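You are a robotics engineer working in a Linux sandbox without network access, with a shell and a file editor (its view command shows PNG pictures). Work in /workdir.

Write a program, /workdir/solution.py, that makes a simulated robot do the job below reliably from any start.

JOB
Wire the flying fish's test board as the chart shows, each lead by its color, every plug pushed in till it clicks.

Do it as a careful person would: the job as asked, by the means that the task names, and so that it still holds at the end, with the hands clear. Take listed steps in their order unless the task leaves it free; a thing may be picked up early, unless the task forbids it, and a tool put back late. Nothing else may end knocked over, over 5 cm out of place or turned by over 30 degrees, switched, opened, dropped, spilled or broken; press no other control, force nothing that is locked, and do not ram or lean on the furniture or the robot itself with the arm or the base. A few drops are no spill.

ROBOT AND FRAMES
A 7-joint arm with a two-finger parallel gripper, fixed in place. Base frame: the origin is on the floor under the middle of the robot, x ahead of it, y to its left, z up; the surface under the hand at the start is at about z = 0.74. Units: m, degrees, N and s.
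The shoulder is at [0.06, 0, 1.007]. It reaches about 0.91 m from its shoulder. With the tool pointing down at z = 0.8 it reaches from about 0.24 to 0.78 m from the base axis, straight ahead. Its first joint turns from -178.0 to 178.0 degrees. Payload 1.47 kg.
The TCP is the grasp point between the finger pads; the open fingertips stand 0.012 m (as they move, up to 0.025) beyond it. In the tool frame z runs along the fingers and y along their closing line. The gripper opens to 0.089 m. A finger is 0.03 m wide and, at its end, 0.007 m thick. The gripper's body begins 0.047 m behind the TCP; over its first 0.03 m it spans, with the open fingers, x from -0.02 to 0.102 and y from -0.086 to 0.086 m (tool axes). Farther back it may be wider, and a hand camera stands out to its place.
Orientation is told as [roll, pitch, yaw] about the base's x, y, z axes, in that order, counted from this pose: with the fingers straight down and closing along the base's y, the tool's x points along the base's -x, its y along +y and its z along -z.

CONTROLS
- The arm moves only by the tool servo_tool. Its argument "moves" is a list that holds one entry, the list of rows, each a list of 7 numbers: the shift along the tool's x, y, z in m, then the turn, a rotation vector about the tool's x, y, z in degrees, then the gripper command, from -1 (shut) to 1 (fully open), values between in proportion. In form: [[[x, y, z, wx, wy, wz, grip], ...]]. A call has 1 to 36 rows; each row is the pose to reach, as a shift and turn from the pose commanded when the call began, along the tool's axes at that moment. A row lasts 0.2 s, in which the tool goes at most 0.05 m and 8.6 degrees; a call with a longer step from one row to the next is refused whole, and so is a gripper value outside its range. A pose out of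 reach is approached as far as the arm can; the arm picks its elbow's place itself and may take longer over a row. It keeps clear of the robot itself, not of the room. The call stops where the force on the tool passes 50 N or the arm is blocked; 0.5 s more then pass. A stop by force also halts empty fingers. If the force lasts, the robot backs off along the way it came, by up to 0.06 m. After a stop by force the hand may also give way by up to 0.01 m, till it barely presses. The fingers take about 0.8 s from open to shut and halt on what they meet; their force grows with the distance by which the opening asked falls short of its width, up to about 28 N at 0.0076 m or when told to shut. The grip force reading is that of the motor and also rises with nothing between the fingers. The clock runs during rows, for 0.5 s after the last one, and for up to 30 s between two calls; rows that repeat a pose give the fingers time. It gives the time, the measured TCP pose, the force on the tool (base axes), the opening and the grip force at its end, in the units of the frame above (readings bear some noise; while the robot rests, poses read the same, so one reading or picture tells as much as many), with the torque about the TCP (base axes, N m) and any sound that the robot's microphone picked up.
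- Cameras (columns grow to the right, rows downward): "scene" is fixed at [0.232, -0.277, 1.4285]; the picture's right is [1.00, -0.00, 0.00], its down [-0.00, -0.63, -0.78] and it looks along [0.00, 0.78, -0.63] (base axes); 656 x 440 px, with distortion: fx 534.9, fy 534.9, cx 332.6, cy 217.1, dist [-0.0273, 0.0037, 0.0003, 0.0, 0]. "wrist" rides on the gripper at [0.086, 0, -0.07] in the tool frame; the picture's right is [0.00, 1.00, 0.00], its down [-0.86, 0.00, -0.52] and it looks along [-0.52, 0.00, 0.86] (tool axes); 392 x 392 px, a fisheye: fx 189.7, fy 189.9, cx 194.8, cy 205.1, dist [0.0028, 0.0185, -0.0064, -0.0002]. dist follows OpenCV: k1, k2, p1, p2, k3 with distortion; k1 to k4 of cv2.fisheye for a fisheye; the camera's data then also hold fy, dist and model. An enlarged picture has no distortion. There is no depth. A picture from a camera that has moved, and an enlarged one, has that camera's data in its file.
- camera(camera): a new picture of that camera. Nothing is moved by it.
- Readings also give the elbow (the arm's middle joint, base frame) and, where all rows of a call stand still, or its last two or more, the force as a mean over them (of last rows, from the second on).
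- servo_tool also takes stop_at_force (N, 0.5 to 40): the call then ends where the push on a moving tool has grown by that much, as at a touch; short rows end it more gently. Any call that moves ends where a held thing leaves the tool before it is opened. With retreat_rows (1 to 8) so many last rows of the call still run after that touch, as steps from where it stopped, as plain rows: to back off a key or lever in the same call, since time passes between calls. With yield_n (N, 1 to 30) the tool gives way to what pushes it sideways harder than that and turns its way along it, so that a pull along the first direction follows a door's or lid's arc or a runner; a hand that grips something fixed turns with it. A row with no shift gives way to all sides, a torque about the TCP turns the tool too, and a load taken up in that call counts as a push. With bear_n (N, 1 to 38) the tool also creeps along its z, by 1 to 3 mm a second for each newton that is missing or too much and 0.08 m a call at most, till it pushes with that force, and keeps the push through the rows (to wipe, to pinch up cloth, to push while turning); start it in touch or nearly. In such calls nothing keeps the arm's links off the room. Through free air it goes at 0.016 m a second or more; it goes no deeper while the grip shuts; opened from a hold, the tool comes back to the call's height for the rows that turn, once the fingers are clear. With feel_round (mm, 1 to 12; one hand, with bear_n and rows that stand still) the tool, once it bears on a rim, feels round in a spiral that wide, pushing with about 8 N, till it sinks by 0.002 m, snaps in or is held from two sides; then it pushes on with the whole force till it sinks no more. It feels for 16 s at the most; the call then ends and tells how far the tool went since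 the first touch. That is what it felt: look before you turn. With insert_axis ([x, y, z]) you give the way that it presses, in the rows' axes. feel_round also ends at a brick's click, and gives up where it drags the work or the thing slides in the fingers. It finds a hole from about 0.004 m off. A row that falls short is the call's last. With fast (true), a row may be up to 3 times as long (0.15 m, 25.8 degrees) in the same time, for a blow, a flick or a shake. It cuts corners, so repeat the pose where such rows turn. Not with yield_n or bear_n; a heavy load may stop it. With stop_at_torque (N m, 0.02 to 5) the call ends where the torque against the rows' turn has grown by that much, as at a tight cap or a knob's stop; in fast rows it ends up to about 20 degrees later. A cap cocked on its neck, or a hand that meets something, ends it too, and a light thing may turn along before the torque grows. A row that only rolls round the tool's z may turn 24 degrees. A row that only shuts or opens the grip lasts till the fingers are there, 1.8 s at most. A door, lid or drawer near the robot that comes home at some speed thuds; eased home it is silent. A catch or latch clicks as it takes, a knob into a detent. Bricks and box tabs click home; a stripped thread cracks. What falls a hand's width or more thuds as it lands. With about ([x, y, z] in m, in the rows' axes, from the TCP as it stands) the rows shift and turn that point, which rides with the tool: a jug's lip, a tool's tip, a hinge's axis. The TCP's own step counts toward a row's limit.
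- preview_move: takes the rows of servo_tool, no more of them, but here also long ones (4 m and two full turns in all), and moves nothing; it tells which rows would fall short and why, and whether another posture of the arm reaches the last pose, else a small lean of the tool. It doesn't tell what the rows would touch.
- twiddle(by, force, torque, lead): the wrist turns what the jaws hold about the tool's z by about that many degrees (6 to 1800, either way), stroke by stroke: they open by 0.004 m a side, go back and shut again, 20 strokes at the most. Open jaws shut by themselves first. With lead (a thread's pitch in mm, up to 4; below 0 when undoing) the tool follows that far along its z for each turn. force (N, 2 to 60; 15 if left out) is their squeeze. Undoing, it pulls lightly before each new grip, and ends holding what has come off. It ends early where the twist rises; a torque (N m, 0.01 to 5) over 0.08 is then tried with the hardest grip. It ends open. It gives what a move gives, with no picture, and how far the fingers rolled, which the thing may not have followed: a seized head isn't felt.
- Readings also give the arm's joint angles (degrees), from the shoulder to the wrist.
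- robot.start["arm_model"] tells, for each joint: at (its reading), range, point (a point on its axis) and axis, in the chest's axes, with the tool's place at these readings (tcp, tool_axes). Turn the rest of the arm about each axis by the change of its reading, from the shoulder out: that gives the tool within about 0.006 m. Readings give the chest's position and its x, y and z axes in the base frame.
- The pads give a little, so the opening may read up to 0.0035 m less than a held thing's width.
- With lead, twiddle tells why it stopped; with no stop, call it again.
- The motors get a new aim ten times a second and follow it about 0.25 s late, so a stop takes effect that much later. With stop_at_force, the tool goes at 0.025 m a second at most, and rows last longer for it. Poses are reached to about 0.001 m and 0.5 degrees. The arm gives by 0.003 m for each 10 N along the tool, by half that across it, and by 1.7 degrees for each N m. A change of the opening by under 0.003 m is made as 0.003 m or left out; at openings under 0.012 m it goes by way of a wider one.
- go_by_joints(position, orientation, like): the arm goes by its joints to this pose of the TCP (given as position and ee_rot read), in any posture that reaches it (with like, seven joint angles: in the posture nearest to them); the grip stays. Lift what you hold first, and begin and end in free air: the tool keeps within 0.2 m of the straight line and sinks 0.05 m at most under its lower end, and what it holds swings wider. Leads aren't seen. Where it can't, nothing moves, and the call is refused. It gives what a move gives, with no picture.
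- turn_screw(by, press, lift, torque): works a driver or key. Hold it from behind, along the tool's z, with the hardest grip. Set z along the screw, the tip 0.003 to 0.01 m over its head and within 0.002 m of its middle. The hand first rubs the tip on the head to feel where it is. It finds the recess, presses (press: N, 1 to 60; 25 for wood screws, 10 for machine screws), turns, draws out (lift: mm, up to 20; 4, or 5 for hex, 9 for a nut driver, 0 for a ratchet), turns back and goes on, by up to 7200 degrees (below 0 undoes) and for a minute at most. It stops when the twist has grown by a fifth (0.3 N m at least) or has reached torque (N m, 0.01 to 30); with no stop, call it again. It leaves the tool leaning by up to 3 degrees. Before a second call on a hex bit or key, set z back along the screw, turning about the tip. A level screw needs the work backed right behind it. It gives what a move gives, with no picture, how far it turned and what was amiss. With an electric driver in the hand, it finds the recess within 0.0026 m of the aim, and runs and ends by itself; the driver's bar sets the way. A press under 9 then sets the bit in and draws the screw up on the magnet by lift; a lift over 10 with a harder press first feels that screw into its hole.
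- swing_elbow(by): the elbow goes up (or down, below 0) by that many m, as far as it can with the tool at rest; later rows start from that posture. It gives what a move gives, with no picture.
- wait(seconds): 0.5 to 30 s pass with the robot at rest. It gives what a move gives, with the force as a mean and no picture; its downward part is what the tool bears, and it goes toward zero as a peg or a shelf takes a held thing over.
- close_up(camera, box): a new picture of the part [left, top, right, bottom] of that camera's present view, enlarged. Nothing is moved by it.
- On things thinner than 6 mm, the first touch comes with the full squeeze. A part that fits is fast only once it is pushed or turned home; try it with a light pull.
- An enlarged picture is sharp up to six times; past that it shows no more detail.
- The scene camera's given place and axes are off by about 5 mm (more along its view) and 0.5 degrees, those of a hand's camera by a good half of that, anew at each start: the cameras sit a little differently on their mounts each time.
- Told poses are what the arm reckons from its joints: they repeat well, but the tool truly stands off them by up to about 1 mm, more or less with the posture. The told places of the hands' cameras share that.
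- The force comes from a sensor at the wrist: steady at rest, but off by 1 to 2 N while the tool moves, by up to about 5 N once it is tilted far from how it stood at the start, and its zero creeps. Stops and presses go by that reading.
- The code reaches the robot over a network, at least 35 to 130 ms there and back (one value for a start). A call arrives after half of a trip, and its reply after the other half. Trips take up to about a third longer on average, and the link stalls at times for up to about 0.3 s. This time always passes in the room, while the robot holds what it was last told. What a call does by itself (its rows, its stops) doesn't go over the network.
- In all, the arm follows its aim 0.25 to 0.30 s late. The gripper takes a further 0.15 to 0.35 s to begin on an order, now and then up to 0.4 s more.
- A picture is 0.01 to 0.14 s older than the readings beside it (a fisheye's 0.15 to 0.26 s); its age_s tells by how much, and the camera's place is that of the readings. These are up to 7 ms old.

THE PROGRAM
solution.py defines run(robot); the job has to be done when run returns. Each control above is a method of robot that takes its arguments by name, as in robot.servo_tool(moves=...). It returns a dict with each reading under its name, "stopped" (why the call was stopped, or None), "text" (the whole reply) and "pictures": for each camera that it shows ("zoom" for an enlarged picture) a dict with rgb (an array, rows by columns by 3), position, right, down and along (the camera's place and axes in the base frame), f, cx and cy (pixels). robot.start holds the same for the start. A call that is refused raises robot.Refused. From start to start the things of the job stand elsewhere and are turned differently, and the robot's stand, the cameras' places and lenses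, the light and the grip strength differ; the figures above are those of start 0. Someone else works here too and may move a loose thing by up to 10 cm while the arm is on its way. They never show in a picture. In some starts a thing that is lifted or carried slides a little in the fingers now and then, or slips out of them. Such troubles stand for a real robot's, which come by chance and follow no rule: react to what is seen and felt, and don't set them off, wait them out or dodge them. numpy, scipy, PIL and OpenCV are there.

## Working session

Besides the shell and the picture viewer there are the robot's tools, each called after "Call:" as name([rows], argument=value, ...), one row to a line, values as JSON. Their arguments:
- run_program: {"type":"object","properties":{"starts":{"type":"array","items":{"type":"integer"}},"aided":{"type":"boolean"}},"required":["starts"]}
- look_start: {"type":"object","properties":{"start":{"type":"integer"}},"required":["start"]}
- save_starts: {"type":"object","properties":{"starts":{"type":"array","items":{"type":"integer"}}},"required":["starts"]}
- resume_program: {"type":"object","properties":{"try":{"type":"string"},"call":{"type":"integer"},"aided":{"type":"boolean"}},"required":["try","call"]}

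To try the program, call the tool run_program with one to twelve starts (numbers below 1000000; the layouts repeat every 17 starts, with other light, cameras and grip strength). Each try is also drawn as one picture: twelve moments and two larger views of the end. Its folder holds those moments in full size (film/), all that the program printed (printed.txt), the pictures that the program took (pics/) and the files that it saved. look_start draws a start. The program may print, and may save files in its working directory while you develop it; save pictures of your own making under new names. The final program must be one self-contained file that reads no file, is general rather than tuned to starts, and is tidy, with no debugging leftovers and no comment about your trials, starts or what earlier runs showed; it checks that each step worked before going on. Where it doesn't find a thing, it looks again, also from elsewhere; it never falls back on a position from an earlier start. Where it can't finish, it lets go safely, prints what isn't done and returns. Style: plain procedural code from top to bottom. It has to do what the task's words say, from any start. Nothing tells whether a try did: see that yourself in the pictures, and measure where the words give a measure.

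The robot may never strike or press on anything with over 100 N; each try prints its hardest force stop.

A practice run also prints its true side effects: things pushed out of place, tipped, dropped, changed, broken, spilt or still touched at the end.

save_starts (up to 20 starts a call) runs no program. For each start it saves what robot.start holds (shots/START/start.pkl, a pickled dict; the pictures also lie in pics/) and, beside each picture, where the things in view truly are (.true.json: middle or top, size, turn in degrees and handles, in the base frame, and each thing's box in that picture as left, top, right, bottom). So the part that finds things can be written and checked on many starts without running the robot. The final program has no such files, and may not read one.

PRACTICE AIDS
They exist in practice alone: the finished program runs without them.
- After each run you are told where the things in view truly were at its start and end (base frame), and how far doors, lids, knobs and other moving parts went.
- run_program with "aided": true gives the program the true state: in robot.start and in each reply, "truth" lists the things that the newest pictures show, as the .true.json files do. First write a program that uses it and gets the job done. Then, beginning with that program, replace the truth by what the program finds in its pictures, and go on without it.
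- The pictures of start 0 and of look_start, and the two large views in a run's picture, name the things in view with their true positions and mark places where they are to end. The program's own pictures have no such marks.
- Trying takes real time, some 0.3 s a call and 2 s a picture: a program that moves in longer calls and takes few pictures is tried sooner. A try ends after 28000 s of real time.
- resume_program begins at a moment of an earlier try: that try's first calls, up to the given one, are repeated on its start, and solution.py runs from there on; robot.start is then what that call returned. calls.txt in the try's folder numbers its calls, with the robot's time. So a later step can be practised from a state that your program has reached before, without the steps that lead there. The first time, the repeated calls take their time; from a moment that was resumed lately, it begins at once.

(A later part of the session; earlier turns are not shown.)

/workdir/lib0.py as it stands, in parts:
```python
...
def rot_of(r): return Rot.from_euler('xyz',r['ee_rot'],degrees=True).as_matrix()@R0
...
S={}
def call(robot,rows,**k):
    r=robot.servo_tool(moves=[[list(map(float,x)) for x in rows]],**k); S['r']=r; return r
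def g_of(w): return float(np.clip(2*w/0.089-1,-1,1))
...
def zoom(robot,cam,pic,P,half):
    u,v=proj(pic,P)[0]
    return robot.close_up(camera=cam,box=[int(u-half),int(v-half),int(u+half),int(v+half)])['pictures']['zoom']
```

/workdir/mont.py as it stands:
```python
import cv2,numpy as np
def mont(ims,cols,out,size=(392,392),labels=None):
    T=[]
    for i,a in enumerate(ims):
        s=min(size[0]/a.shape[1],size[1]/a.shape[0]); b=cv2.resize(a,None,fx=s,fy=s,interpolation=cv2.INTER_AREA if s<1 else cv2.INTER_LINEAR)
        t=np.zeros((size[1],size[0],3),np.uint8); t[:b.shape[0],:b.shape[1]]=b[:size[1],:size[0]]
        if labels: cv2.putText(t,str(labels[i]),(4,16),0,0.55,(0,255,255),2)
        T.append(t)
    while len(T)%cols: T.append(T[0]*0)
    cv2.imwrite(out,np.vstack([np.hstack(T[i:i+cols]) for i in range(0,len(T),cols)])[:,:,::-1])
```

View /workdir/tmp/a.png

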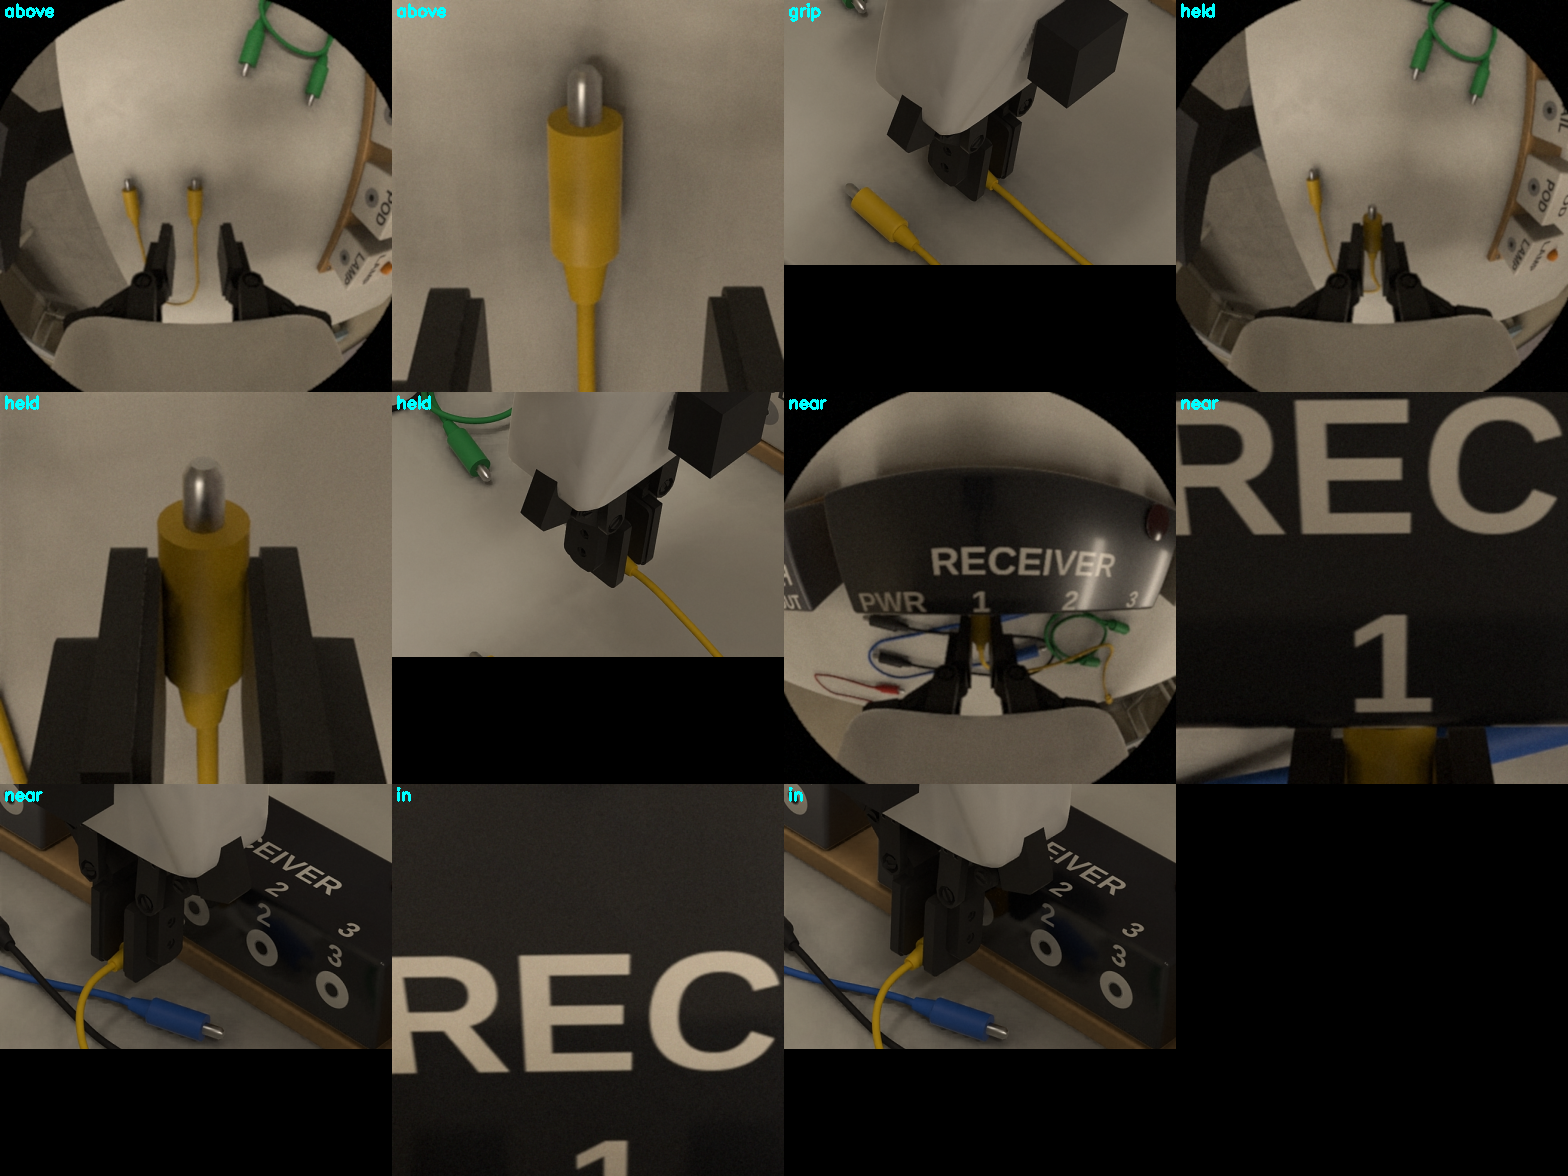

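```bash
cd /workdir; cat runs/005_start0/calls.txt | tr '\n' ';'; grep touch runs/005_start0/printed.txt; cat > exp.py <<'E'
def show(tag,r):
    t=[(x['centre'],x['yaw'],x['tilt']) for x in r.get('truth',[]) if x['name']=='yellow plug']
    print(tag,'|',' '.join(l for l in r['text'].split('\n') if not l.startswith(('chest','elbow','joint'))),t[-1:])
def run(robot):
    S['r']=robot.start; log={}
    r=call(robot,[[0.006,0,0,0,0,0,-1]],stop_at_force=2); show('touch',r)
    r=call(robot,[[0,0,0,0,0,0,-1]]*5,bear_n=20,feel_round=4,insert_axis=[1,0,0]); show('feel',r)
    r=robot.wait(seconds=0.5); show('wait',r); S['r']=r
    r=call(robot,[[0,0,0,0,0,0,-1]]*10,bear_n=30,insert_axis=[1,0,0]); show('bear',r)
    r=robot.wait(seconds=0.5); show('wait',r); S['r']=r
    sc=robot.camera(camera='scene')['pictures']['scene']
    r=call(robot,[[-0.002,0,0,0,0,0,-1]]*2); show('pull',r)
    r=call(robot,[[-0.002,0,0,0,0,0,-1]]*2); show('pull',r)
    r=call(robot,[[0,0,0,0,0,0,g_of(0.022)]]); show('open',r)
    r=call(robot,[[0,0,-0.04,0,0,0,g_of(0.022)],[0,0,-0.08,0,0,0,g_of(0.022)]]); show('up',r)
    s=np.array([0.296,0.558,0.7714])
    log['in']=(r,zoom(robot,'scene',sc,s,20))
    pickle.dump(log,open('log.pkl','wb'))
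E
cat lib0.py exp.py > solution.py
```

```text
1 2.1 s servo_tool;2 3.3 s servo_tool;3 3.4 s camera;4 3.5 s close_up;5 6.0 s servo_tool;6 6.8 s servo_tool;7 8.2 s servo_tool;8 8.3 s close_up;9 9.3 s servo_tool;10 9.4 s camera;11 9.4 s close_up;12 9.5 s close_up;13 12.3 s servo_tool;14 13.5 s servo_tool;15 14.3 s servo_tool;16 14.3 s camera;17 14.4 s close_up;18 14.5 s close_up;19 15.5 s servo_tool;20 16.5 s servo_tool;21 17.5 s servo_tool;22 18.5 s servo_tool;23 19.5 s servo_tool;24 20.5 s servo_tool;25 21.5 s servo_tool;26 22.4 s servo_tool;27 23.4 s servo_tool;28 24.4 s servo_tool;29 25.4 s servo_tool;30 26.4 s servo_tool;31 26.5 s close_up;32 26.6 s close_up;touch | time: 6.0 position: [0.3623, 0.2675, 0.7652] ee_rot: [0.0, -0.1, -49.0] ft_force: [-0.3, -0.1, 1.1] ft_torque: [-0.03, 0.04, 0.0] grip_width: 0.0299 finger_force: 0.1 joint angles: [47.7, 10.8, -5.9, 143.0, 2.3, 26.2, -91.2] stopped in row 2: the force on the tool changed by as much as was asked; the commanded pose now lies on the row's line, as far along as the tool got
```

Call:
resume_program(try="runs/005_start0", call=15, aided=true)

```text
start 0: the program ran to its end; ended at 28 s after 11 calls; force stops 0; side effects: none; picture: runs/006_start0/film.png
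truly, at the start (base frame, m): red lead middle [0.0, 0.576, 0.743]; red plug middle [0.058, 0.487, 0.746], turned -132.0 degrees; red plug middle [0.094, 0.526, 0.746], turned -132.0 degrees; black lead middle [0.237, 0.484, 0.743]; black plug middle [0.158, 0.554, 0.746], turned 33.0 degrees; black plug middle [0.202, 0.584, 0.746], turned 31.0 degrees; yellow lead middle [0.404, 0.177, 0.743]; yellow plug middle [0.317, 0.238, 0.746], turned 41.0 degrees; yellow plug middle [0.358, 0.273, 0.746], turned 41.0 degrees; blue lead middle [0.184, 0.534, 0.743]; blue plug middle [0.265, 0.466, 0.746], turned -115.0 degrees; blue plug middle [0.288, 0.514, 0.746], turned -117.0 degrees; green lead middle [0.313, 0.444, 0.746]; green plug middle [0.308, 0.388, 0.746], turned -154.0 degrees; green plug middle [0.357, 0.412, 0.746], turned -154.0 degrees
truly, at the end (base frame, m): red lead middle [0.0, 0.576, 0.743]; red plug middle [0.058, 0.487, 0.746], turned -132.0 degrees; red plug middle [0.094, 0.526, 0.746], turned -132.0 degrees; black lead middle [0.237, 0.484, 0.743]; black plug middle [0.158, 0.554, 0.746], turned 33.0 degrees; black plug middle [0.202, 0.584, 0.746], turned 31.0 degrees; yellow lead middle [0.299, 0.398, 0.753]; yellow plug middle [0.292, 0.228, 0.746], turned 173.0 degrees; yellow plug middle [0.287, 0.549, 0.774], turned -45.0 degrees; blue lead middle [0.184, 0.534, 0.743]; blue plug middle [0.265, 0.466, 0.746], turned -115.0 degrees; blue plug middle [0.288, 0.514, 0.746], turned -117.0 degrees; green lead middle [0.313, 0.444, 0.746]; green plug middle [0.308, 0.388, 0.746], turned -154.0 degrees; green plug middle [0.357, 0.412, 0.746], turned -154.0 degrees; wiring chart middle [0.472, 0.781, 0.873], turned -53.0 degrees
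touch | time: 15.1 position: [0.2747, 0.5359, 0.7938] ee_rot: [0.3, 0.2, -135.0] ft_force: [-0.1, -0.1, -0.2] ft_torque: [0.02, -0.02, -0.01] grip_width: 0.0123 finger_force: 28.1 [([0.28, 0.541, 0.771], -45.0, 90)]
feel | time: 18.6 position: [0.2824, 0.5456, 0.7965] ee_rot: [0.9, -2.9, -135.1] ft_force: [-0.9, -0.5, -0.4] mean force: [-5.67, -6.46, 2.47] ft_torque: [-0.02, -0.01, 0.0] grip_width: 0.0123 finger_force: 27.9 the tool went since the first touch: [0.007, 0.0075, 0.0024] heard: snap stopped in row 5: it sank and bears again, or is held from two sides; the commanded pose is now the measured one [([0.287, 0.549, 0.774], -45.0, 90)]
wait | time: 19.7 position: [0.2824, 0.5457, 0.7965] ee_rot: [0.9, -2.9, -135.1] ft_force: [-0.5, -0.2, -0.1] mean force: [-0.73, -0.37, -0.16] ft_torque: [-0.03, -0.02, 0.0] grip_width: 0.0123 finger_force: 28.0 [([0.287, 0.549, 0.774], -45.0, 90)]
bear | time: 22.3 position: [0.283, 0.5465, 0.7962] ee_rot: [1.4, -4.7, -135.1] ft_force: [-16.1, -25.0, 13.8] mean force: [-14.66, -22.68, 12.55] ft_torque: [-0.46, 0.2, -0.08] grip_width: 0.0123 finger_force: 27.9 [([0.287, 0.549, 0.774], -45.0, 90)]
wait | time: 23.4 position: [0.283, 0.5465, 0.7962] ee_rot: [1.4, -4.7, -135.1] ft_force: [-16.1, -25.1, 13.8] mean force: [-16.13, -25.14, 13.78] ft_torque: [-0.45, 0.21, -0.08] grip_width: 0.0123 finger_force: 27.4 [([0.287, 0.549, 0.774], -45.0, 90)]
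pull | time: 24.5 position: [0.2829, 0.5464, 0.7961] ee_rot: [1.4, -4.6, -135.1] ft_force: [-14.5, -22.6, 12.6] ft_torque: [-0.43, 0.21, -0.07] grip_width: 0.0123 finger_force: 27.5 [([0.287, 0.549, 0.774], -45.0, 90)]
pull | time: 25.5 position: [0.2829, 0.5463, 0.796] ee_rot: [1.3, -4.4, -135.1] ft_force: [-12.7, -19.8, 11.1] ft_torque: [-0.38, 0.19, -0.07] grip_width: 0.0123 finger_force: 27.8 [([0.287, 0.549, 0.774], -45.0, 90)]
open | time: 27.1 position: [0.2832, 0.5466, 0.7956] ee_rot: [1.3, -4.4, -135.1] ft_force: [-0.1, -0.1, -0.2] mean force: [-0.34, -0.54, 0.31] ft_torque: [0.0, -0.01, -0.02] grip_width: 0.0224 finger_force: 0.0 [([0.287, 0.549, 0.774], -45.0, 90)]
up | time: 28.1 position: [0.2909, 0.5562, 0.8757] ee_rot: [0.9, -2.7, -135.0] ft_force: [-0.1, 0.0, -0.6] ft_torque: [-0.02, -0.01, -0.01] grip_width: 0.0224 finger_force: 0.1 [([0.287, 0.549, 0.774], -45.0, 90)]
```

Call:
save_starts(starts=[17,18,19,20,21,22,23,24,25,26,27,28,29,30,31,32,33,34,35,36])

```text
shots/17: start.pkl, pics/000_scene.true.json, pics/000_wrist.true.json
shots/18: start.pkl, pics/000_scene.true.json, pics/000_wrist.true.json
shots/19: start.pkl, pics/000_scene.true.json, pics/000_wrist.true.json
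shots/20: start.pkl, pics/000_scene.true.json, pics/000_wrist.true.json
shots/21: start.pkl, pics/000_scene.true.json, pics/000_wrist.true.json
shots/22: start.pkl, pics/000_scene.true.json, pics/000_wrist.true.json
shots/23: start.pkl, pics/000_scene.true.json, pics/000_wrist.true.json
shots/24: start.pkl, pics/000_scene.true.json, pics/000_wrist.true.json
shots/25: start.pkl, pics/000_scene.true.json, pics/000_wrist.true.json
shots/26: start.pkl, pics/000_scene.true.json, pics/000_wrist.true.json
shots/27: start.pkl, pics/000_scene.true.json, pics/000_wrist.true.json
shots/28: start.pkl, pics/000_scene.true.json, pics/000_wrist.true.json
shots/29: start.pkl, pics/000_scene.true.json, pics/000_wrist.true.json
shots/30: start.pkl, pics/000_scene.true.json, pics/000_wrist.true.json
shots/31: start.pkl, pics/000_scene.true.json, pics/000_wrist.true.json
shots/32: start.pkl, pics/000_scene.true.json, pics/000_wrist.true.json
shots/33: start.pkl, pics/000_scene.true.json, pics/000_wrist.true.json
shots/34: start.pkl, pics/000_scene.true.json, pics/000_wrist.true.json
shots/35: start.pkl, pics/000_scene.true.json, pics/000_wrist.true.json
shots/36: start.pkl, pics/000_scene.true.json, pics/000_wrist.true.json
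```

```bash
cd /workdir; cat > tmp/c.py <<'E'
import sys; sys.path.insert(0,'.')
from lib0 import *
import json
for i in list(range(0,37,3))+[17,34]:
    s=pickle.load(open(f'shots/{i}/start.pkl','rb')); p=s['pictures']['wrist']; R=rot_of(s)
    t=json.load(open(f'shots/{i}/pics/000_scene.true.json'))['things']
    print(i,np.round(R.T@(p['position']-s['position']),4),np.round(R.T@p['along'],3),p['f'],p['cx'],p['cy'],p['rgb'].shape,s['pictures']['scene']['rgb'].shape,s['chest position'],t[1]['centre'],np.round(s['pictures']['scene']['position'],2))
E
python3 tmp/c.py
```

```text
0 [ 0.0864 -0.0012 -0.0694] [-0.517  0.001  0.856] 189.7 194.8 205.1 (392, 392, 3) (440, 656, 3) [-0.0, -0.0001, 1.007] [0.058, 0.487, 0.746] [ 0.23 -0.28  1.43]
3 [ 0.0866 -0.0011 -0.0695] [-0.516  0.002  0.857] 189.7 194.8 205.1 (392, 392, 3) (440, 656, 3) [-0.0, 0.0001, 1.0072] [0.233, 0.398, 0.746] [-0.33  0.43  1.43]
6 [ 0.0873  0.0009 -0.069 ] [-0.517  0.002  0.856] 189.7 194.8 205.1 (392, 392, 3) (440, 656, 3) [0.0001, 0.0, 1.007] [0.061, 0.521, 0.746] [-0.45  0.55  1.47]
9 [ 0.0851  0.0004 -0.0694] [-0.518 -0.     0.855] 189.7 194.8 205.1 (392, 392, 3) (440, 656, 3) [0.0001, 0.0, 1.0071] [0.08, 0.483, 0.746] [-0.21  0.71  1.54]
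12 [ 0.0869 -0.001  -0.0695] [-0.517 -0.001  0.856] 189.7 194.8 205.1 (392, 392, 3) (440, 656, 3) [0.0, -0.0001, 1.007] [0.298, 0.442, 0.746] [ 0.54 -0.45  1.38]
15 [ 0.0873  0.0008 -0.0692] [-0.517 -0.001  0.856] 189.7 194.8 205.1 (392, 392, 3) (440, 656, 3) [-0.0001, -0.0002, 1.0072] [0.129, 0.422, 0.746] [-0.33  0.47  1.53]
18 [ 0.0863 -0.0012 -0.0693] [-0.519  0.     0.855] 189.7 194.8 205.1 (392, 392, 3) (440, 656, 3) [-0.0, 0.0001, 1.0071] [0.198, 0.345, 0.746] [ 0.71 -0.69  1.53]
21 [ 0.0874 -0.0005 -0.0696] [-0.516  0.001  0.856] 189.7 194.8 205.1 (392, 392, 3) (440, 656, 3) [0.0, -0.0001, 1.007] [0.306, 0.422, 0.746] [-0.21  0.53  1.5 ]
24 [ 0.085   0.0007 -0.0693] [-0.517 -0.002  0.856] 189.7 194.8 205.1 (392, 392, 3) (440, 656, 3) [0.0001, -0.0, 1.007] [0.294, 0.364, 0.746] [ 0.47 -0.23  1.55]
27 [ 0.0876  0.0005 -0.0695] [-0.518  0.002  0.856] 189.7 194.8 205.1 (392, 392, 3) (440, 656, 3) [0.0, -0.0001, 1.0071] [0.212, 0.454, 0.746] [ 0.21 -1.46  1.95]
30 [ 0.0861 -0.0009 -0.0694] [-0.517  0.001  0.856] 189.7 194.8 205.1 (392, 392, 3) (440, 656, 3) [0.0001, -0.0003, 1.0069] [0.125, 0.508, 0.746] [-0.2   0.68  1.64]
33 [ 0.0849 -0.     -0.0693] [-0.518 -0.001  0.856] 189.7 194.8 205.1 (392, 392, 3) (440, 656, 3) [0.0001, 0.0001, 1.0072] [0.176, 0.354, 0.746] [ 0.65 -0.4   1.89]
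36 [ 0.0874 -0.0003 -0.0695] [-0.517  0.002  0.856] 189.7 194.8 205.1 (392, 392, 3) (440, 656, 3) [0.0001, -0.0001, 1.0069] [0.102, 0.503, 0.746] [-0.43  0.66  1.37]
17 [ 0.0863  0.0009 -0.0693] [-0.518 -0.001  0.855] 189.7 194.8 205.1 (392, 392, 3) (440, 656, 3) [0.0001, 0.0001, 1.0071] [0.058, 0.487, 0.746] [-0.35  0.62  1.56]
34 [ 0.087   0.0014 -0.0693] [-0.517  0.001  0.856] 189.7 194.8 205.1 (392, 392, 3) (440, 656, 3) [-0.0001, 0.0001, 1.0071] [0.058, 0.487, 0.746] [-0.31  0.7   1.57]
```

```bash
cd /workdir; mkdir -p src; cat > src/a_base.py <<'E'
import cv2
import numpy as np
from scipy import ndimage
from scipy.optimize import least_squares, minimize
from scipy.spatial.transform import Rotation

# The board, in its own frame: s runs along it from the PWR socket, d is the depth behind the front faces, h the
# height over the table.
SOCKETS = {"BATTERY": -0.195, "SWITCH IN": -0.121, "SWITCH OUT": -0.079, "RECEIVER PWR": 0.0, "RECEIVER 1": 0.04,
           "RECEIVER 2": 0.08, "RECEIVER 3": 0.12, "TAIL": 0.2, "POD": 0.275, "LAMP": 0.35}
SOCKET_HEIGHT = 0.034
MODULE_HEIGHT, MODULE_DEPTH = 0.062, 0.058
# Each module: its span in s, and its log brightness and blueness against the table.
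MODULES = [(-0.222, -0.167, -0.75, 0.9), (-0.14, -0.06, -0.65, 0.05), (-0.023, 0.143, -1.4, 0.0),
           (0.173, 0.227, 0.1, 0.0), (0.248, 0.302, 0.1, 0.0), (0.323, 0.377, 0.1, 0.0)]
BASE_SPAN, BASE_FRONT, BASE_HEIGHT = (-0.25, 0.405), -0.01, 0.012
UP = np.array([0.0, 0.0, 1.0])


def heading(angle):
    """The level unit vector at this angle (degrees)."""
    return np.array([np.cos(np.radians(angle)), np.sin(np.radians(angle)), 0.0])


def wrap(angle):
    return (angle + 180.0) % 360.0 - 180.0


def project(pic, points):
    """Pixels of base frame points; points behind the camera land outside the picture."""
    rel = np.atleast_2d(points) - pic["position"]
    x, y, z = rel @ pic["right"], rel @ pic["down"], rel @ pic["along"]
    if pic.get("model") == "fisheye":
        radius = np.maximum(np.hypot(x, y), 1e-9)
        theta = np.arctan2(radius, z)
        scale = theta * (1 + sum(k * theta ** (2 * i + 2) for i, k in enumerate(pic["dist"]))) / radius
        scale = np.where(theta < 1.05, scale, 1e4)
    else:
        scale = 1 / np.maximum(z, 1e-4)
        if "dist" in pic:
            r2 = np.minimum((x * x + y * y) * scale ** 2, 2.0)
            scale = scale * (1 + pic["dist"][0] * r2 + pic["dist"][1] * r2 * r2)
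    return np.stack([pic["cx"] + pic["f"] * x * scale, pic["cy"] + pic.get("fy", pic["f"]) * y * scale], -1)


def sample(pic, points, image=None):
    """The picture's values at base frame points (any leading shape), NaN where it doesn't show them."""
    image = pic["rgb"] if image is None else image
    grid = points.reshape(-1, points.shape[-2], 3) if points.ndim > 1 else points.reshape(1, 1, 3)
    uv = np.clip(project(pic, grid.reshape(-1, 3)), -10, 1e4).astype(np.float32).reshape(*grid.shape[:2], 2)
    out = cv2.remap(image.astype(np.float32), uv[..., 0], uv[..., 1], cv2.INTER_LINEAR,
                    borderMode=cv2.BORDER_CONSTANT, borderValue=(np.nan,) * 4)
    return out.reshape(points.shape[:-1] + image.shape[2:])


def plane(origin, across, downward, columns, rows):
    """A grid of points: rows by columns by 3."""
    return origin + np.arange(columns)[None, :, None] * across + np.arange(rows)[:, None, None] * downward


def board_point(board, s, d, h):
    s, d, h = (np.asarray(v, float)[..., None] for v in (s, d, h))
    return board["origin"] + s * heading(board["angle"]) + d * heading(board["angle"] + 90) + h * UP


def board_coords(board, point):
    rel = np.asarray(point) - board["origin"]
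    return rel @ heading(board["angle"]), rel @ heading(board["angle"] + 90), rel @ UP
E
cat > src/b_rough.py <<'E'


def board_pattern():
    """Sample places on and around the board (s, d, h) with the brightness and blueness expected there."""
    rows = []
    for left, right, bright, blue in MODULES:
        for s in np.linspace(left + 0.008, right - 0.008, int((right - left) / 0.018) + 1):
            rows += [(s, d, MODULE_HEIGHT, bright, blue) for d in (0.012, 0.046)]
            rows.append((s, 0.0, 0.022, bright, blue))
    for s in np.arange(-0.24, 0.4, 0.03):
        rows += [(s, BASE_FRONT + 0.002, BASE_HEIGHT, -0.4, -0.7), (s, -0.03, 0.0, 0.0, 0.0)]
    for s in (BASE_SPAN[0] - 0.03, BASE_SPAN[1] + 0.03):
        rows += [(s, d, 0.0, 0.0, 0.0) for d in (-0.02, 0.0, 0.02)]
    return np.array(rows)


def find_board(pic, table):
    """The board's rough pose in one picture, and how well the picture agrees with it (0 to 1)."""
    logs = np.log(cv2.GaussianBlur(pic["rgb"].astype(np.float32), (0, 0), 1.0) + 5)
    feature = np.dstack([logs.mean(2), logs[..., 2] - logs[..., 0]])
    pattern = board_pattern()
    wanted = pattern[:, 3:] - pattern[:, 3:].mean(0)
    wanted /= np.sqrt((wanted ** 2).sum(0))
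    cell, size, margin = 0.01, 171, 46
    corner = -(size // 2 + margin) * cell
    full = size + 2 * margin
    maps = {h: sample(pic, plane(np.array([corner, corner, table + h]), cell * heading(0), cell * heading(90),
                                 full, full), feature) for h in set(pattern[:, 2])}
    for m in maps.values():
        m[np.isnan(m[..., 0])] = np.median(feature, (0, 1))
    best = (-1.0, 0.0, 0.0, 0.0)
    for angle in range(-180, 180, 3):
        offsets = board_point({"origin": np.zeros(3), "angle": angle}, *pattern[:, :3].T)
        total, squares, product = np.zeros((3, size, size, 2), np.float32)
        for (i, j), h, w in zip(np.round(offsets[:, :2] / cell).astype(int) + margin, pattern[:, 2], wanted):
            values = maps[h][j:j + size, i:i + size]
            total += values
            squares += values * values
            product += values * w.astype(np.float32)
        score = (product / np.sqrt(np.maximum(squares - total ** 2 / len(pattern), 0) + 1.0)).mean(2)
        j, i = np.unravel_index(score.argmax(), score.shape)
        best = max(best, (score[j, i], (i - size // 2) * cell, (j - size // 2) * cell, angle))

    def mismatch(x):
        points = board_point({"origin": np.array([x[0], x[1], table]), "angle": x[2]}, *pattern[:, :3].T)
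        values = sample(pic, points, feature)
        values = np.nan_to_num(values - np.nanmean(values, 0))
        return -((values * wanted).sum(0) / np.sqrt((values ** 2).sum(0) + 1.0)).mean()

    start = np.array(best[1:])
    simplex = np.vstack([start, start + np.diag([0.006, 0.006, 1.5])])
    fit = minimize(mismatch, start, method="Nelder-Mead", options={"initial_simplex": simplex, "maxiter": 150})
    return {"origin": np.array([fit.x[0], fit.x[1], table]), "angle": fit.x[2]}, -fit.fun
E
cat > tmp/t_rough.py <<'E'
import pickle,time
exec(open('src/a_base.py').read()+open('src/b_rough.py').read())
for i in list(range(37)):
    s=pickle.load(open(f'shots/{i}/start.pkl','rb')); t=time.time()
    b,sc=find_board(s['pictures']['scene'],0.74); b2,sc2=find_board(s['pictures']['wrist'],0.74)
    print(i,i%17,np.round(b['origin'][:2],3),round(b['angle'],1),round(sc,2),'|',np.round(b2['origin'][:2],3),round(b2['angle'],1),round(sc2,2),round(time.time()-t,1))
E
python3 tmp/t_rough.py 2>&1 | sort -k2,2n -k1,1n
```

```text
0 0 [0.267 0.592] -45.9 0.86 | [0.266 0.588] -44.8 0.81 9.2
17 0 [0.261 0.589] -45.6 0.79 | [0.768 0.064] 96.6 0.55 9.2
34 0 [0.275 0.586] -45.7 0.78 | [0.785 0.017] -178.8 0.54 9.5
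1 1 [0.411 0.447] -45.3 0.88 | [0.412 0.443] -45.5 0.65 9.0
18 1 [0.393 0.441] -45.2 0.82 | [0.408 0.446] -44.9 0.8 9.5
35 1 [0.42  0.445] -45.9 0.8 | [0.409 0.446] -45.4 0.6 9.2
2 2 [0.34  0.592] -45.3 0.78 | [0.342 0.589] -45.5 0.66 9.0
19 2 [0.349 0.59 ] -45.4 0.8 | [0.34  0.584] -45.1 0.83 9.4
36 2 [0.348 0.596] -44.6 0.82 | [0.838 0.067] 172.4 0.57 9.5
3 3 [0.424 0.496] -45.7 0.83 | [0.441 0.484] -44.8 0.83 9.4
20 3 [0.445 0.49 ] -44.2 0.76 | [0.442 0.481] -45.1 0.89 9.5
4 4 [0.47  0.518] -45.9 0.84 | [ 0.81  -0.262] -178.2 0.54 9.6
21 4 [0.472 0.518] -45.6 0.81 | [0.485 0.515] -44.9 0.86 9.4
5 5 [0.27  0.519] -45.2 0.85 | [0.266 0.516] -44.9 0.83 9.8
22 5 [0.258 0.527] -45.6 0.84 | [0.878 0.014] -183.1 0.56 9.4
6 6 [0.277 0.591] -45.0 0.87 | [0.271 0.59 ] -45.1 0.59 9.9
23 6 [0.264 0.586] -44.8 0.85 | [0.265 0.585] -45.5 0.86 9.5
7 7 [0.409 0.523] -43.6 0.78 | [0.405 0.516] -45.5 0.84 9.8
24 7 [0.418 0.524] -45.5 0.83 | [0.41  0.517] -44.8 0.72 9.2
8 8 [0.353 0.535] -45.7 0.89 | [0.339 0.517] -44.9 0.88 9.7
25 8 [0.346 0.521] -46.1 0.78 | [0.33 0.52] -45.1 0.86 9.2
9 9 [0.346 0.517] -45.6 0.73 | [0.338 0.516] -45.4 0.87 9.7
26 9 [0.344 0.523] -45.2 0.7 | [0.338 0.525] -45.2 0.82 9.4
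10 10 [0.457 0.559] -46.0 0.84 | [0.597 0.4  ] -44.7 0.53 10.2
27 10 [0.472 0.566] -45.1 0.58 | [ 0.769 -0.079] 166.8 0.51 9.5
11 11 [0.339 0.59 ] -45.7 0.86 | [ 0.767 -0.052] -181.7 0.56 9.6
28 11 [0.344 0.602] -46.0 0.81 | [0.329 0.581] -45.0 0.62 9.7
12 12 [0.42  0.429] -45.1 0.81 | [0.4   0.445] -44.7 0.75 9.8
29 12 [0.406 0.443] -45.4 0.84 | [0.708 0.853] -30.1 0.49 9.3
13 13 [0.348 0.605] -45.0 0.87 | [0.331 0.588] -44.6 0.65 9.4
30 13 [0.342 0.598] -44.4 0.77 | [ 0.739 -0.055] 175.4 0.57 9.7
14 14 [0.331 0.583] -45.6 0.82 | [ 0.696 -0.069] 168.1 0.48 9.2
31 14 [0.324 0.588] -45.4 0.8 | [0.34  0.591] -45.4 0.6 9.8
15 15 [0.328 0.522] -45.6 0.82 | [ 0.844 -0.015] 95.7 0.54 9.0
32 15 [0.353 0.529] -45.5 0.79 | [0.334 0.509] -44.6 0.71 9.6
16 16 [0.381 0.488] -45.6 0.87 | [0.375 0.48 ] -45.9 0.68 9.2
33 16 [0.382 0.509] -44.4 0.76 | [0.377 0.48 ] -45.1 0.79 9.6
```

```bash
cd /workdir; python3 - <<'E'
s=open('src/b_rough.py').read()
a=s.index('def find_board'); 
s=s[:a]+'''def board_features(pic):
    logs = np.log(cv2.GaussianBlur(pic["rgb"].astype(np.float32), (0, 0), 1.0) + 5)
    return np.dstack([logs.mean(2), logs[..., 2] - logs[..., 0]])


def find_board(pic, table, near=None):
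    """The board's rough pose in one picture (anywhere, or near an earlier find), and its likeness (0 to 1)."""
    feature, pattern = board_features(pic), board_pattern()
    wanted = pattern[:, 3:] - pattern[:, 3:].mean(0)
    wanted = (wanted / np.sqrt((wanted ** 2).sum(0))).astype(np.float32)
    if near is None:
        middle, cell, reach, angles = np.zeros(2), 0.0125, 68, np.arange(-180, 180, 4)
    else:
        middle, cell, reach, angles = near["origin"][:2], 0.004, 12, near["angle"] + np.arange(-4, 5)
    size, margin = 2 * reach + 1, int(0.46 / cell)
    corner, full = middle - (reach + margin) * cell, size + 2 * margin
    maps = {h: sample(pic, plane(np.append(corner, table + h), cell * heading(0), cell * heading(90), full, full),
                      feature) for h in set(pattern[:, 2])}
    for values in maps.values():
        values[np.isnan(values[..., 0])] = np.median(feature, (0, 1))
    best = (-1.0, 0.0, 0.0, 0.0)
    for angle in angles:
        offsets = board_point({"origin": np.zeros(3), "angle": angle}, *pattern[:, :3].T)
        cells = np.round(offsets[:, :2] / cell).astype(int) + margin
        stack = np.array([maps[h][j:j + size, i:i + size] for (i, j), h in zip(cells, pattern[:, 2])])
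        stack -= stack.mean(0)
        score = (np.einsum("njic,nc->jic", stack, wanted) / np.sqrt((stack * stack).sum(0) + 1.0)).mean(2)
        j, i = np.unravel_index(score.argmax(), score.shape)
        best = max(best, (score[j, i], middle[0] + (i - reach) * cell, middle[1] + (j - reach) * cell, angle))

    def mismatch(x):
        points = board_point({"origin": np.array([x[0], x[1], table]), "angle": x[2]}, *pattern[:, :3].T)
        values = sample(pic, points, feature)
        if np.isnan(values[:, 0]).mean() > 0.5:
            return 0.0
        values = np.nan_to_num(values - np.nanmean(values, 0))
        return -((values * wanted).sum(0) / np.sqrt((values ** 2).sum(0) + 1.0)).mean()

    start = np.array(best[1:])
    simplex = np.vstack([start, start + np.diag([cell / 2, cell / 2, 1.0])])
    fit = minimize(mismatch, start, method="Nelder-Mead", options={"initial_simplex": simplex, "maxiter": 150})
    return {"origin": np.array([fit.x[0], fit.x[1], table]), "angle": fit.x[2]}, -fit.fun
'''
open('src/b_rough.py','w').write(s)
E
cat > src/c_arm.py <<'E'


FINGERS_DOWN = np.diag([-1.0, 1.0, -1.0])
SHOULDER = np.array([0.06, 0.0, 1.007])
FULL_OPENING = 0.089
CAMERA_PLACE = np.array([0.086, 0.0, -0.07])
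TIP = 0.0255        # how far the nearly shut fingertips stand beyond the TCP


def tool_axes(reading):
    return Rotation.from_euler("xyz", reading["ee_rot"], degrees=True).as_matrix() @ FINGERS_DOWN


def upright(yaw, pitch=0.0):
    """Tool axes with the fingers down at this yaw; a pitch above 0 raises the tool's x."""
    return (Rotation.from_euler("z", yaw, degrees=True).as_matrix() @ FINGERS_DOWN
            @ Rotation.from_euler("y", pitch, degrees=True).as_matrix())


def bearing(point):
    return np.degrees(np.arctan2(point[1] - SHOULDER[1], point[0] - SHOULDER[0]))


def wrist_yaw(reading):
    """The tool's yaw, counted on through the wrist's whole range rather than wrapped."""
    middle = bearing(reading["position"]) - 180 - reading["joint angles"][6]
    return middle + wrap(reading["ee_rot"][2] - middle)


def yaw_in_range(yaw, point, spare=12.0):
    """The yaw nearest to this one (or a full turn from it) that the wrist reaches at this place."""
    middle = bearing(point) - 180
    return middle + float(np.clip(wrap(yaw - middle), spare - 180, 180 - spare))


def servo(robot, state, rows, **options):
    grip = -1.0 if state["opening"] <= 0 else 2 * state["opening"] / FULL_OPENING - 1
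    state["now"] = robot.servo_tool(moves=[[[float(v) for v in row] + [grip] for row in rows]], **options)
    return state["now"]


def set_opening(robot, state, opening):
    state["opening"] = opening
    return servo(robot, state, [[0.0] * 6])


def move(robot, state, target, yaw, pitch=0.0, speed=0.2, turn=40.0, **options):
    """Takes the TCP straight to the target; the last call's reply is given back."""
    while True:
        now = state["now"]
        axes, start = tool_axes(now), wrist_yaw(now)
        shift = axes.T @ (np.asarray(target) - now["position"])
        lean = Rotation.from_matrix(upright(start).T @ axes).as_rotvec(degrees=True)
        relean = np.array([0.0, pitch, 0.0]) - lean
        count = int(np.ceil(max(np.linalg.norm(shift) / (0.2 * speed), 1,
                                np.hypot(yaw - start, np.linalg.norm(relean)) / (0.2 * turn))))
        rows = []
        for i in range(1, min(count, 20) + 1):
            part = i / count
            pose = (upright(start + part * (yaw - start))
                    @ Rotation.from_rotvec(lean + part * relean, degrees=True).as_matrix())
            rows.append([*(part * shift), *Rotation.from_matrix(axes.T @ pose).as_rotvec(degrees=True)])
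        reply = servo(robot, state, rows + rows[-1:] * (count <= 20), **options)
        if count <= 20 or reply["stopped"] or np.linalg.norm(reply["position"] - np.array(now["position"])) \
                + abs(wrist_yaw(reply) - start) < 0.002:
            return reply


def camera_over(point, yaw):
    """Where the TCP stands when the wrist camera is at this point."""
    return point - upright(yaw) @ CAMERA_PLACE


def corrected(pic, error):
    """The picture with its camera's place and axes put right by the mounting error (shift, rotation vector)."""
    axes = np.column_stack([pic["right"], pic["down"], pic["along"]])
    right, down, along = (axes @ Rotation.from_rotvec(error[3:]).as_matrix()).T
    return dict(pic, position=pic["position"] + axes @ error[:3], right=right, down=down, along=along)
E
cat > src/d_cal.py <<'E'


def find_ring(pic, board, s, reach):
    """The pixel of the socket's middle, looked for within reach of its expected place, or None."""
    cell, half = 0.0004, 28
    span = half + int(reach / cell)
    across, downward = cell * heading(board["angle"]), -cell * UP
    corner = board_point(board, s, 0.0, SOCKET_HEIGHT) - span * (across + downward)
    face = sample(pic, plane(corner, across, downward, 2 * span + 1, 2 * span + 1)).mean(2)
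    if np.isnan(face).any():
        return None
    radius = np.hypot(*np.mgrid[-half:half + 1, -half:half + 1]) * cell
    hole, ring, ground = (0.0, 1.0, 0.1) if s < MODULES[3][0] else (0.0, 0.5, 1.0)
    drawn = np.where(radius < 0.0034, hole, np.where(radius < 0.009, ring, ground)).astype(np.float32)
    score = cv2.matchTemplate(face, cv2.GaussianBlur(drawn, (0, 0), 2.0), cv2.TM_CCOEFF_NORMED)
    j, i = np.unravel_index(score.argmax(), score.shape)
    if score[j, i] < 0.85 or min(i, j) == 0 or max(i, j) == len(score) - 1:
        return None
    di, dj = (0.5 * (a - c) / (a - 2 * b + c) for a, b, c in (score[j, i - 1:i + 2], score[j - 1:j + 2, i]))
    return project(pic, corner + (i + di + half) * across + (j + dj + half) * downward)[0]
E
cat > exp.py <<'E'


def run(robot):
    import pickle
    state={"now":robot.start,"opening":0.0}; log={"cal":[],"sur":[],"fing":[]}
    board,sc=find_board(robot.start["pictures"]["scene"],0.74)
    p=board_point(board,0.075,-0.16,0.40); yaw=yaw_in_range(board["angle"]+90,p,25) ; yaw=bearing(p)-25
    move(robot,state,camera_over(p,yaw),yaw)
    pic=robot.camera(camera="wrist")["pictures"]["wrist"]; log["over"]=pic
    board,sc2=find_board(pic,0.74,board); log["board"]=board
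    out=[sc,sc2]
    views=[]
    for s in (-0.16,0.06,0.28):
        p=board_point(board,s,-0.15,0.17); views.append((p,bearing(p)-25))
    for s in (0.34,0.12,-0.12): views.append((board_point(board,s-0.05,-0.11,0.17),board["angle"]))
    for s in (-0.16,0.06,0.28): views.append((board_point(board,s+0.03,-0.11,0.17),board["angle"]-180))
    for p,yaw in views:
        r=move(robot,state,camera_over(p,yaw),yaw)
        log["cal"].append((r,robot.camera(camera="wrist")["pictures"]["wrist"]))
    yaw=board["angle"]-90
    p=board_point(board,0.45,0.0,0.0)
    move(robot,state,p+0.12*UP,yaw); move(robot,state,p+0.04*UP,yaw)
    r=move(robot,state,p+0.015*UP,yaw,speed=0.01,stop_at_force=2.0); log["touch"]=r
    move(robot,state,p+0.12*UP,yaw)
    state["opening"]=0.03
    for s in (0.40,0.18,-0.04,-0.26):
        p=board_point(board,s,-0.09,0.30)
        r=move(robot,state,camera_over(p,yaw),yaw)
        pic=robot.camera(camera="wrist")["pictures"]["wrist"]
        uv=project(pic,board_point(board,[s-0.14,s+0.14,s,s],[-0.14,-0.14,0.0,-0.30],0))
        z=robot.close_up(camera="wrist",box=[int(v) for v in (*uv.min(0),*uv.max(0))])["pictures"]["zoom"]
        log["sur"].append((r,pic,z))
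    r=move(robot,state,camera_over(board_point(board,0.3,-0.2,0.2),yaw),yaw)
    for w in (0.03,0.07):
        r=set_opening(robot,state,w)
        log["fing"].append((r,robot.close_up(camera="wrist",box=[115,160,275,320] if w>0.05 else [155,190,235,270])["pictures"]["zoom"]))
    pickle.dump(log,open("log.pkl","wb"))
    print(np.round(out,2),log["touch"]["position"][2],log["touch"]["ft_force"])
E
cat src/a_base.py src/b_rough.py src/c_arm.py src/d_cal.py exp.py > solution.py
```

```text
(no output)
```

Call:
run_program(starts=[17,18])

```text
start 17: the program ran to its end; ended at 52 s after 42 calls; force stops 0; side effects: none; picture: runs/008_start17/film.png
truly, at the start (base frame, m): red lead middle [0.0, 0.576, 0.743]; red plug middle [0.058, 0.487, 0.746], turned -132.0 degrees; red plug middle [0.094, 0.526, 0.746], turned -132.0 degrees; black lead middle [0.237, 0.484, 0.743]; black plug middle [0.158, 0.554, 0.746], turned 33.0 degrees; black plug middle [0.202, 0.584, 0.746], turned 31.0 degrees; yellow lead middle [0.404, 0.177, 0.743]; yellow plug middle [0.317, 0.238, 0.746], turned 41.0 degrees; yellow plug middle [0.358, 0.273, 0.746], turned 41.0 degrees; blue lead middle [0.184, 0.534, 0.743]; blue plug middle [0.265, 0.466, 0.746], turned -115.0 degrees; blue plug middle [0.288, 0.514, 0.746], turned -117.0 degrees; green lead middle [0.313, 0.444, 0.746]; green plug middle [0.308, 0.388, 0.746], turned -154.0 degrees; green plug middle [0.357, 0.412, 0.746], turned -154.0 degrees
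truly, at the end (base frame, m): red lead middle [0.0, 0.576, 0.743]; red plug middle [0.058, 0.487, 0.746], turned -132.0 degrees; red plug middle [0.094, 0.526, 0.746], turned -132.0 degrees; black lead middle [0.237, 0.484, 0.743]; black plug middle [0.158, 0.554, 0.746], turned 33.0 degrees; black plug middle [0.202, 0.584, 0.746], turned 31.0 degrees; yellow lead middle [0.404, 0.177, 0.743]; yellow plug middle [0.317, 0.238, 0.746], turned 41.0 degrees; yellow plug middle [0.358, 0.273, 0.746], turned 41.0 degrees; blue lead middle [0.184, 0.534, 0.743]; blue plug middle [0.265, 0.466, 0.746], turned -115.0 degrees; blue plug middle [0.288, 0.514, 0.746], turned -117.0 degrees; green lead middle [0.313, 0.444, 0.746]; green plug middle [0.308, 0.388, 0.746], turned -154.0 degrees; green plug middle [0.357, 0.412, 0.746], turned -154.0 degrees
[0.79 0.79] 0.7646 [0.2, 0.1, 0.4]

start 18: the program ran to its end; ended at 52 s after 42 calls; force stops 0; side effects: none; picture: runs/008_start18/film.png
truly, at the start (base frame, m): red lead middle [0.176, 0.449, 0.743]; red plug middle [0.198, 0.345, 0.746], turned -153.0 degrees; red plug middle [0.246, 0.369, 0.746], turned -153.0 degrees; black lead middle [0.411, 0.366, 0.743]; black plug middle [0.316, 0.414, 0.746], turned 49.0 degrees; black plug middle [0.352, 0.455, 0.746], turned 49.0 degrees; yellow lead middle [0.538, 0.025, 0.743]; yellow plug middle [0.469, 0.105, 0.746], turned 26.0 degrees; yellow plug middle [0.517, 0.129, 0.746], turned 26.0 degrees; blue lead middle [0.323, 0.263, 0.743]; blue plug middle [0.399, 0.188, 0.746], turned -120.0 degrees; blue plug middle [0.426, 0.235, 0.746], turned -120.0 degrees; green lead middle [0.479, 0.275, 0.743]; green plug middle [0.522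, 0.203, 0.746], turned -155.0 degrees; green plug middle [0.571, 0.226, 0.746], turned -155.0 degrees
truly, at the end (base frame, m): red lead middle [0.176, 0.449, 0.743]; red plug middle [0.198, 0.345, 0.746], turned -153.0 degrees; black lead middle [0.411, 0.366, 0.743]; black plug middle [0.352, 0.455, 0.746], turned 49.0 degrees; yellow lead middle [0.538, 0.025, 0.743]; yellow plug middle [0.469, 0.105, 0.746], turned 26.0 degrees; yellow plug middle [0.517, 0.129, 0.746], turned 26.0 degrees; blue lead middle [0.323, 0.263, 0.743]; blue plug middle [0.399, 0.188, 0.746], turned -120.0 degrees; blue plug middle [0.426, 0.235, 0.746], turned -120.0 degrees; green lead middle [0.479, 0.275, 0.743]; green plug middle [0.522, 0.203, 0.746], turned -155.0 degrees; green plug middle [0.571, 0.226, 0.746], turned -155.0 degrees
[0.76 0.78] 0.7646 [-0.3, -0.1, 0.6]
```

```bash
cd /workdir; cat > tmp/t_cal.py <<'E'
import pickle,sys
from mont import mont
exec(''.join(open('src/'+f).read() for f in ['a_base.py','b_rough.py','c_arm.py','d_cal.py']))
np.set_printoptions(suppress=True,linewidth=200)
for d in sys.argv[1:]:
    log=pickle.load(open(d+'/log.pkl','rb')); board=log['board']; S=list(SOCKETS.values())
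    obs=[]
    for v,(r,pic) in enumerate(log['cal']):
        o={k:find_ring(pic,board,s,0.014) for k,s in enumerate(S)}
        o={k:u for k,u in o.items() if u is not None}; obs.append((pic,o))
    print([list(o) for p,o in obs])
    def res(x,free):
        b={'origin':np.array([x[0],x[1],0.74]),'angle':x[2]}; out=[]
        s=np.array(S)+(x[9:19] if free else 0)
        for pic,o in obs:
            if o:
                q=corrected(pic,x[3:9]); out+=list((project(q,board_point(b,s[list(o)],0,SOCKET_HEIGHT))-np.array(list(o.values()))).ravel())
        return np.r_[out,x[3:6]/0.01,x[6:9]/0.02,x[9:]/0.02]
    for free in (0,1):
        x0=np.r_[board['origin'][:2],board['angle'],np.zeros(16)]
        f=least_squares(res,x0,args=(free,),x_scale=[.001,.001,.1]+[.001]*16)
        r,p=log['cal'][0]; R=tool_axes(r); q=corrected(p,f.x[3:9])
        print(np.round(f.x[:3],4),np.round(f.x[3:6]*1e3,1),np.round(np.degrees(f.x[6:9]),2),np.round(f.x[9:]*1e3,1) if free else '','rms',np.round(f.fun[:-16].std(),2),'cam',np.round(R.T@(q['position']-r['position']),4))
    print(np.round(f.fun[:-16],1))
mont([log['over']['rgb']]+[p['rgb'] for r,p in log['cal'][1::3]]+[z['rgb'] for r,p,z in log['sur']]+[z['rgb'] for r,z in log['fing']],4,'tmp/a.png')
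E
PYTHONPATH=. python3 tmp/t_cal.py runs/008_start18 runs/008_start17
```

```text
Traceback (most recent call last):
  File "/workdir/tmp/t_cal.py", line 2, in <module>
    from mont import mont
  File "/workdir/mont.py", line 1, in <module>
    import cv2,numpy as np
ModuleNotFoundError: No module named 'cv2'
```

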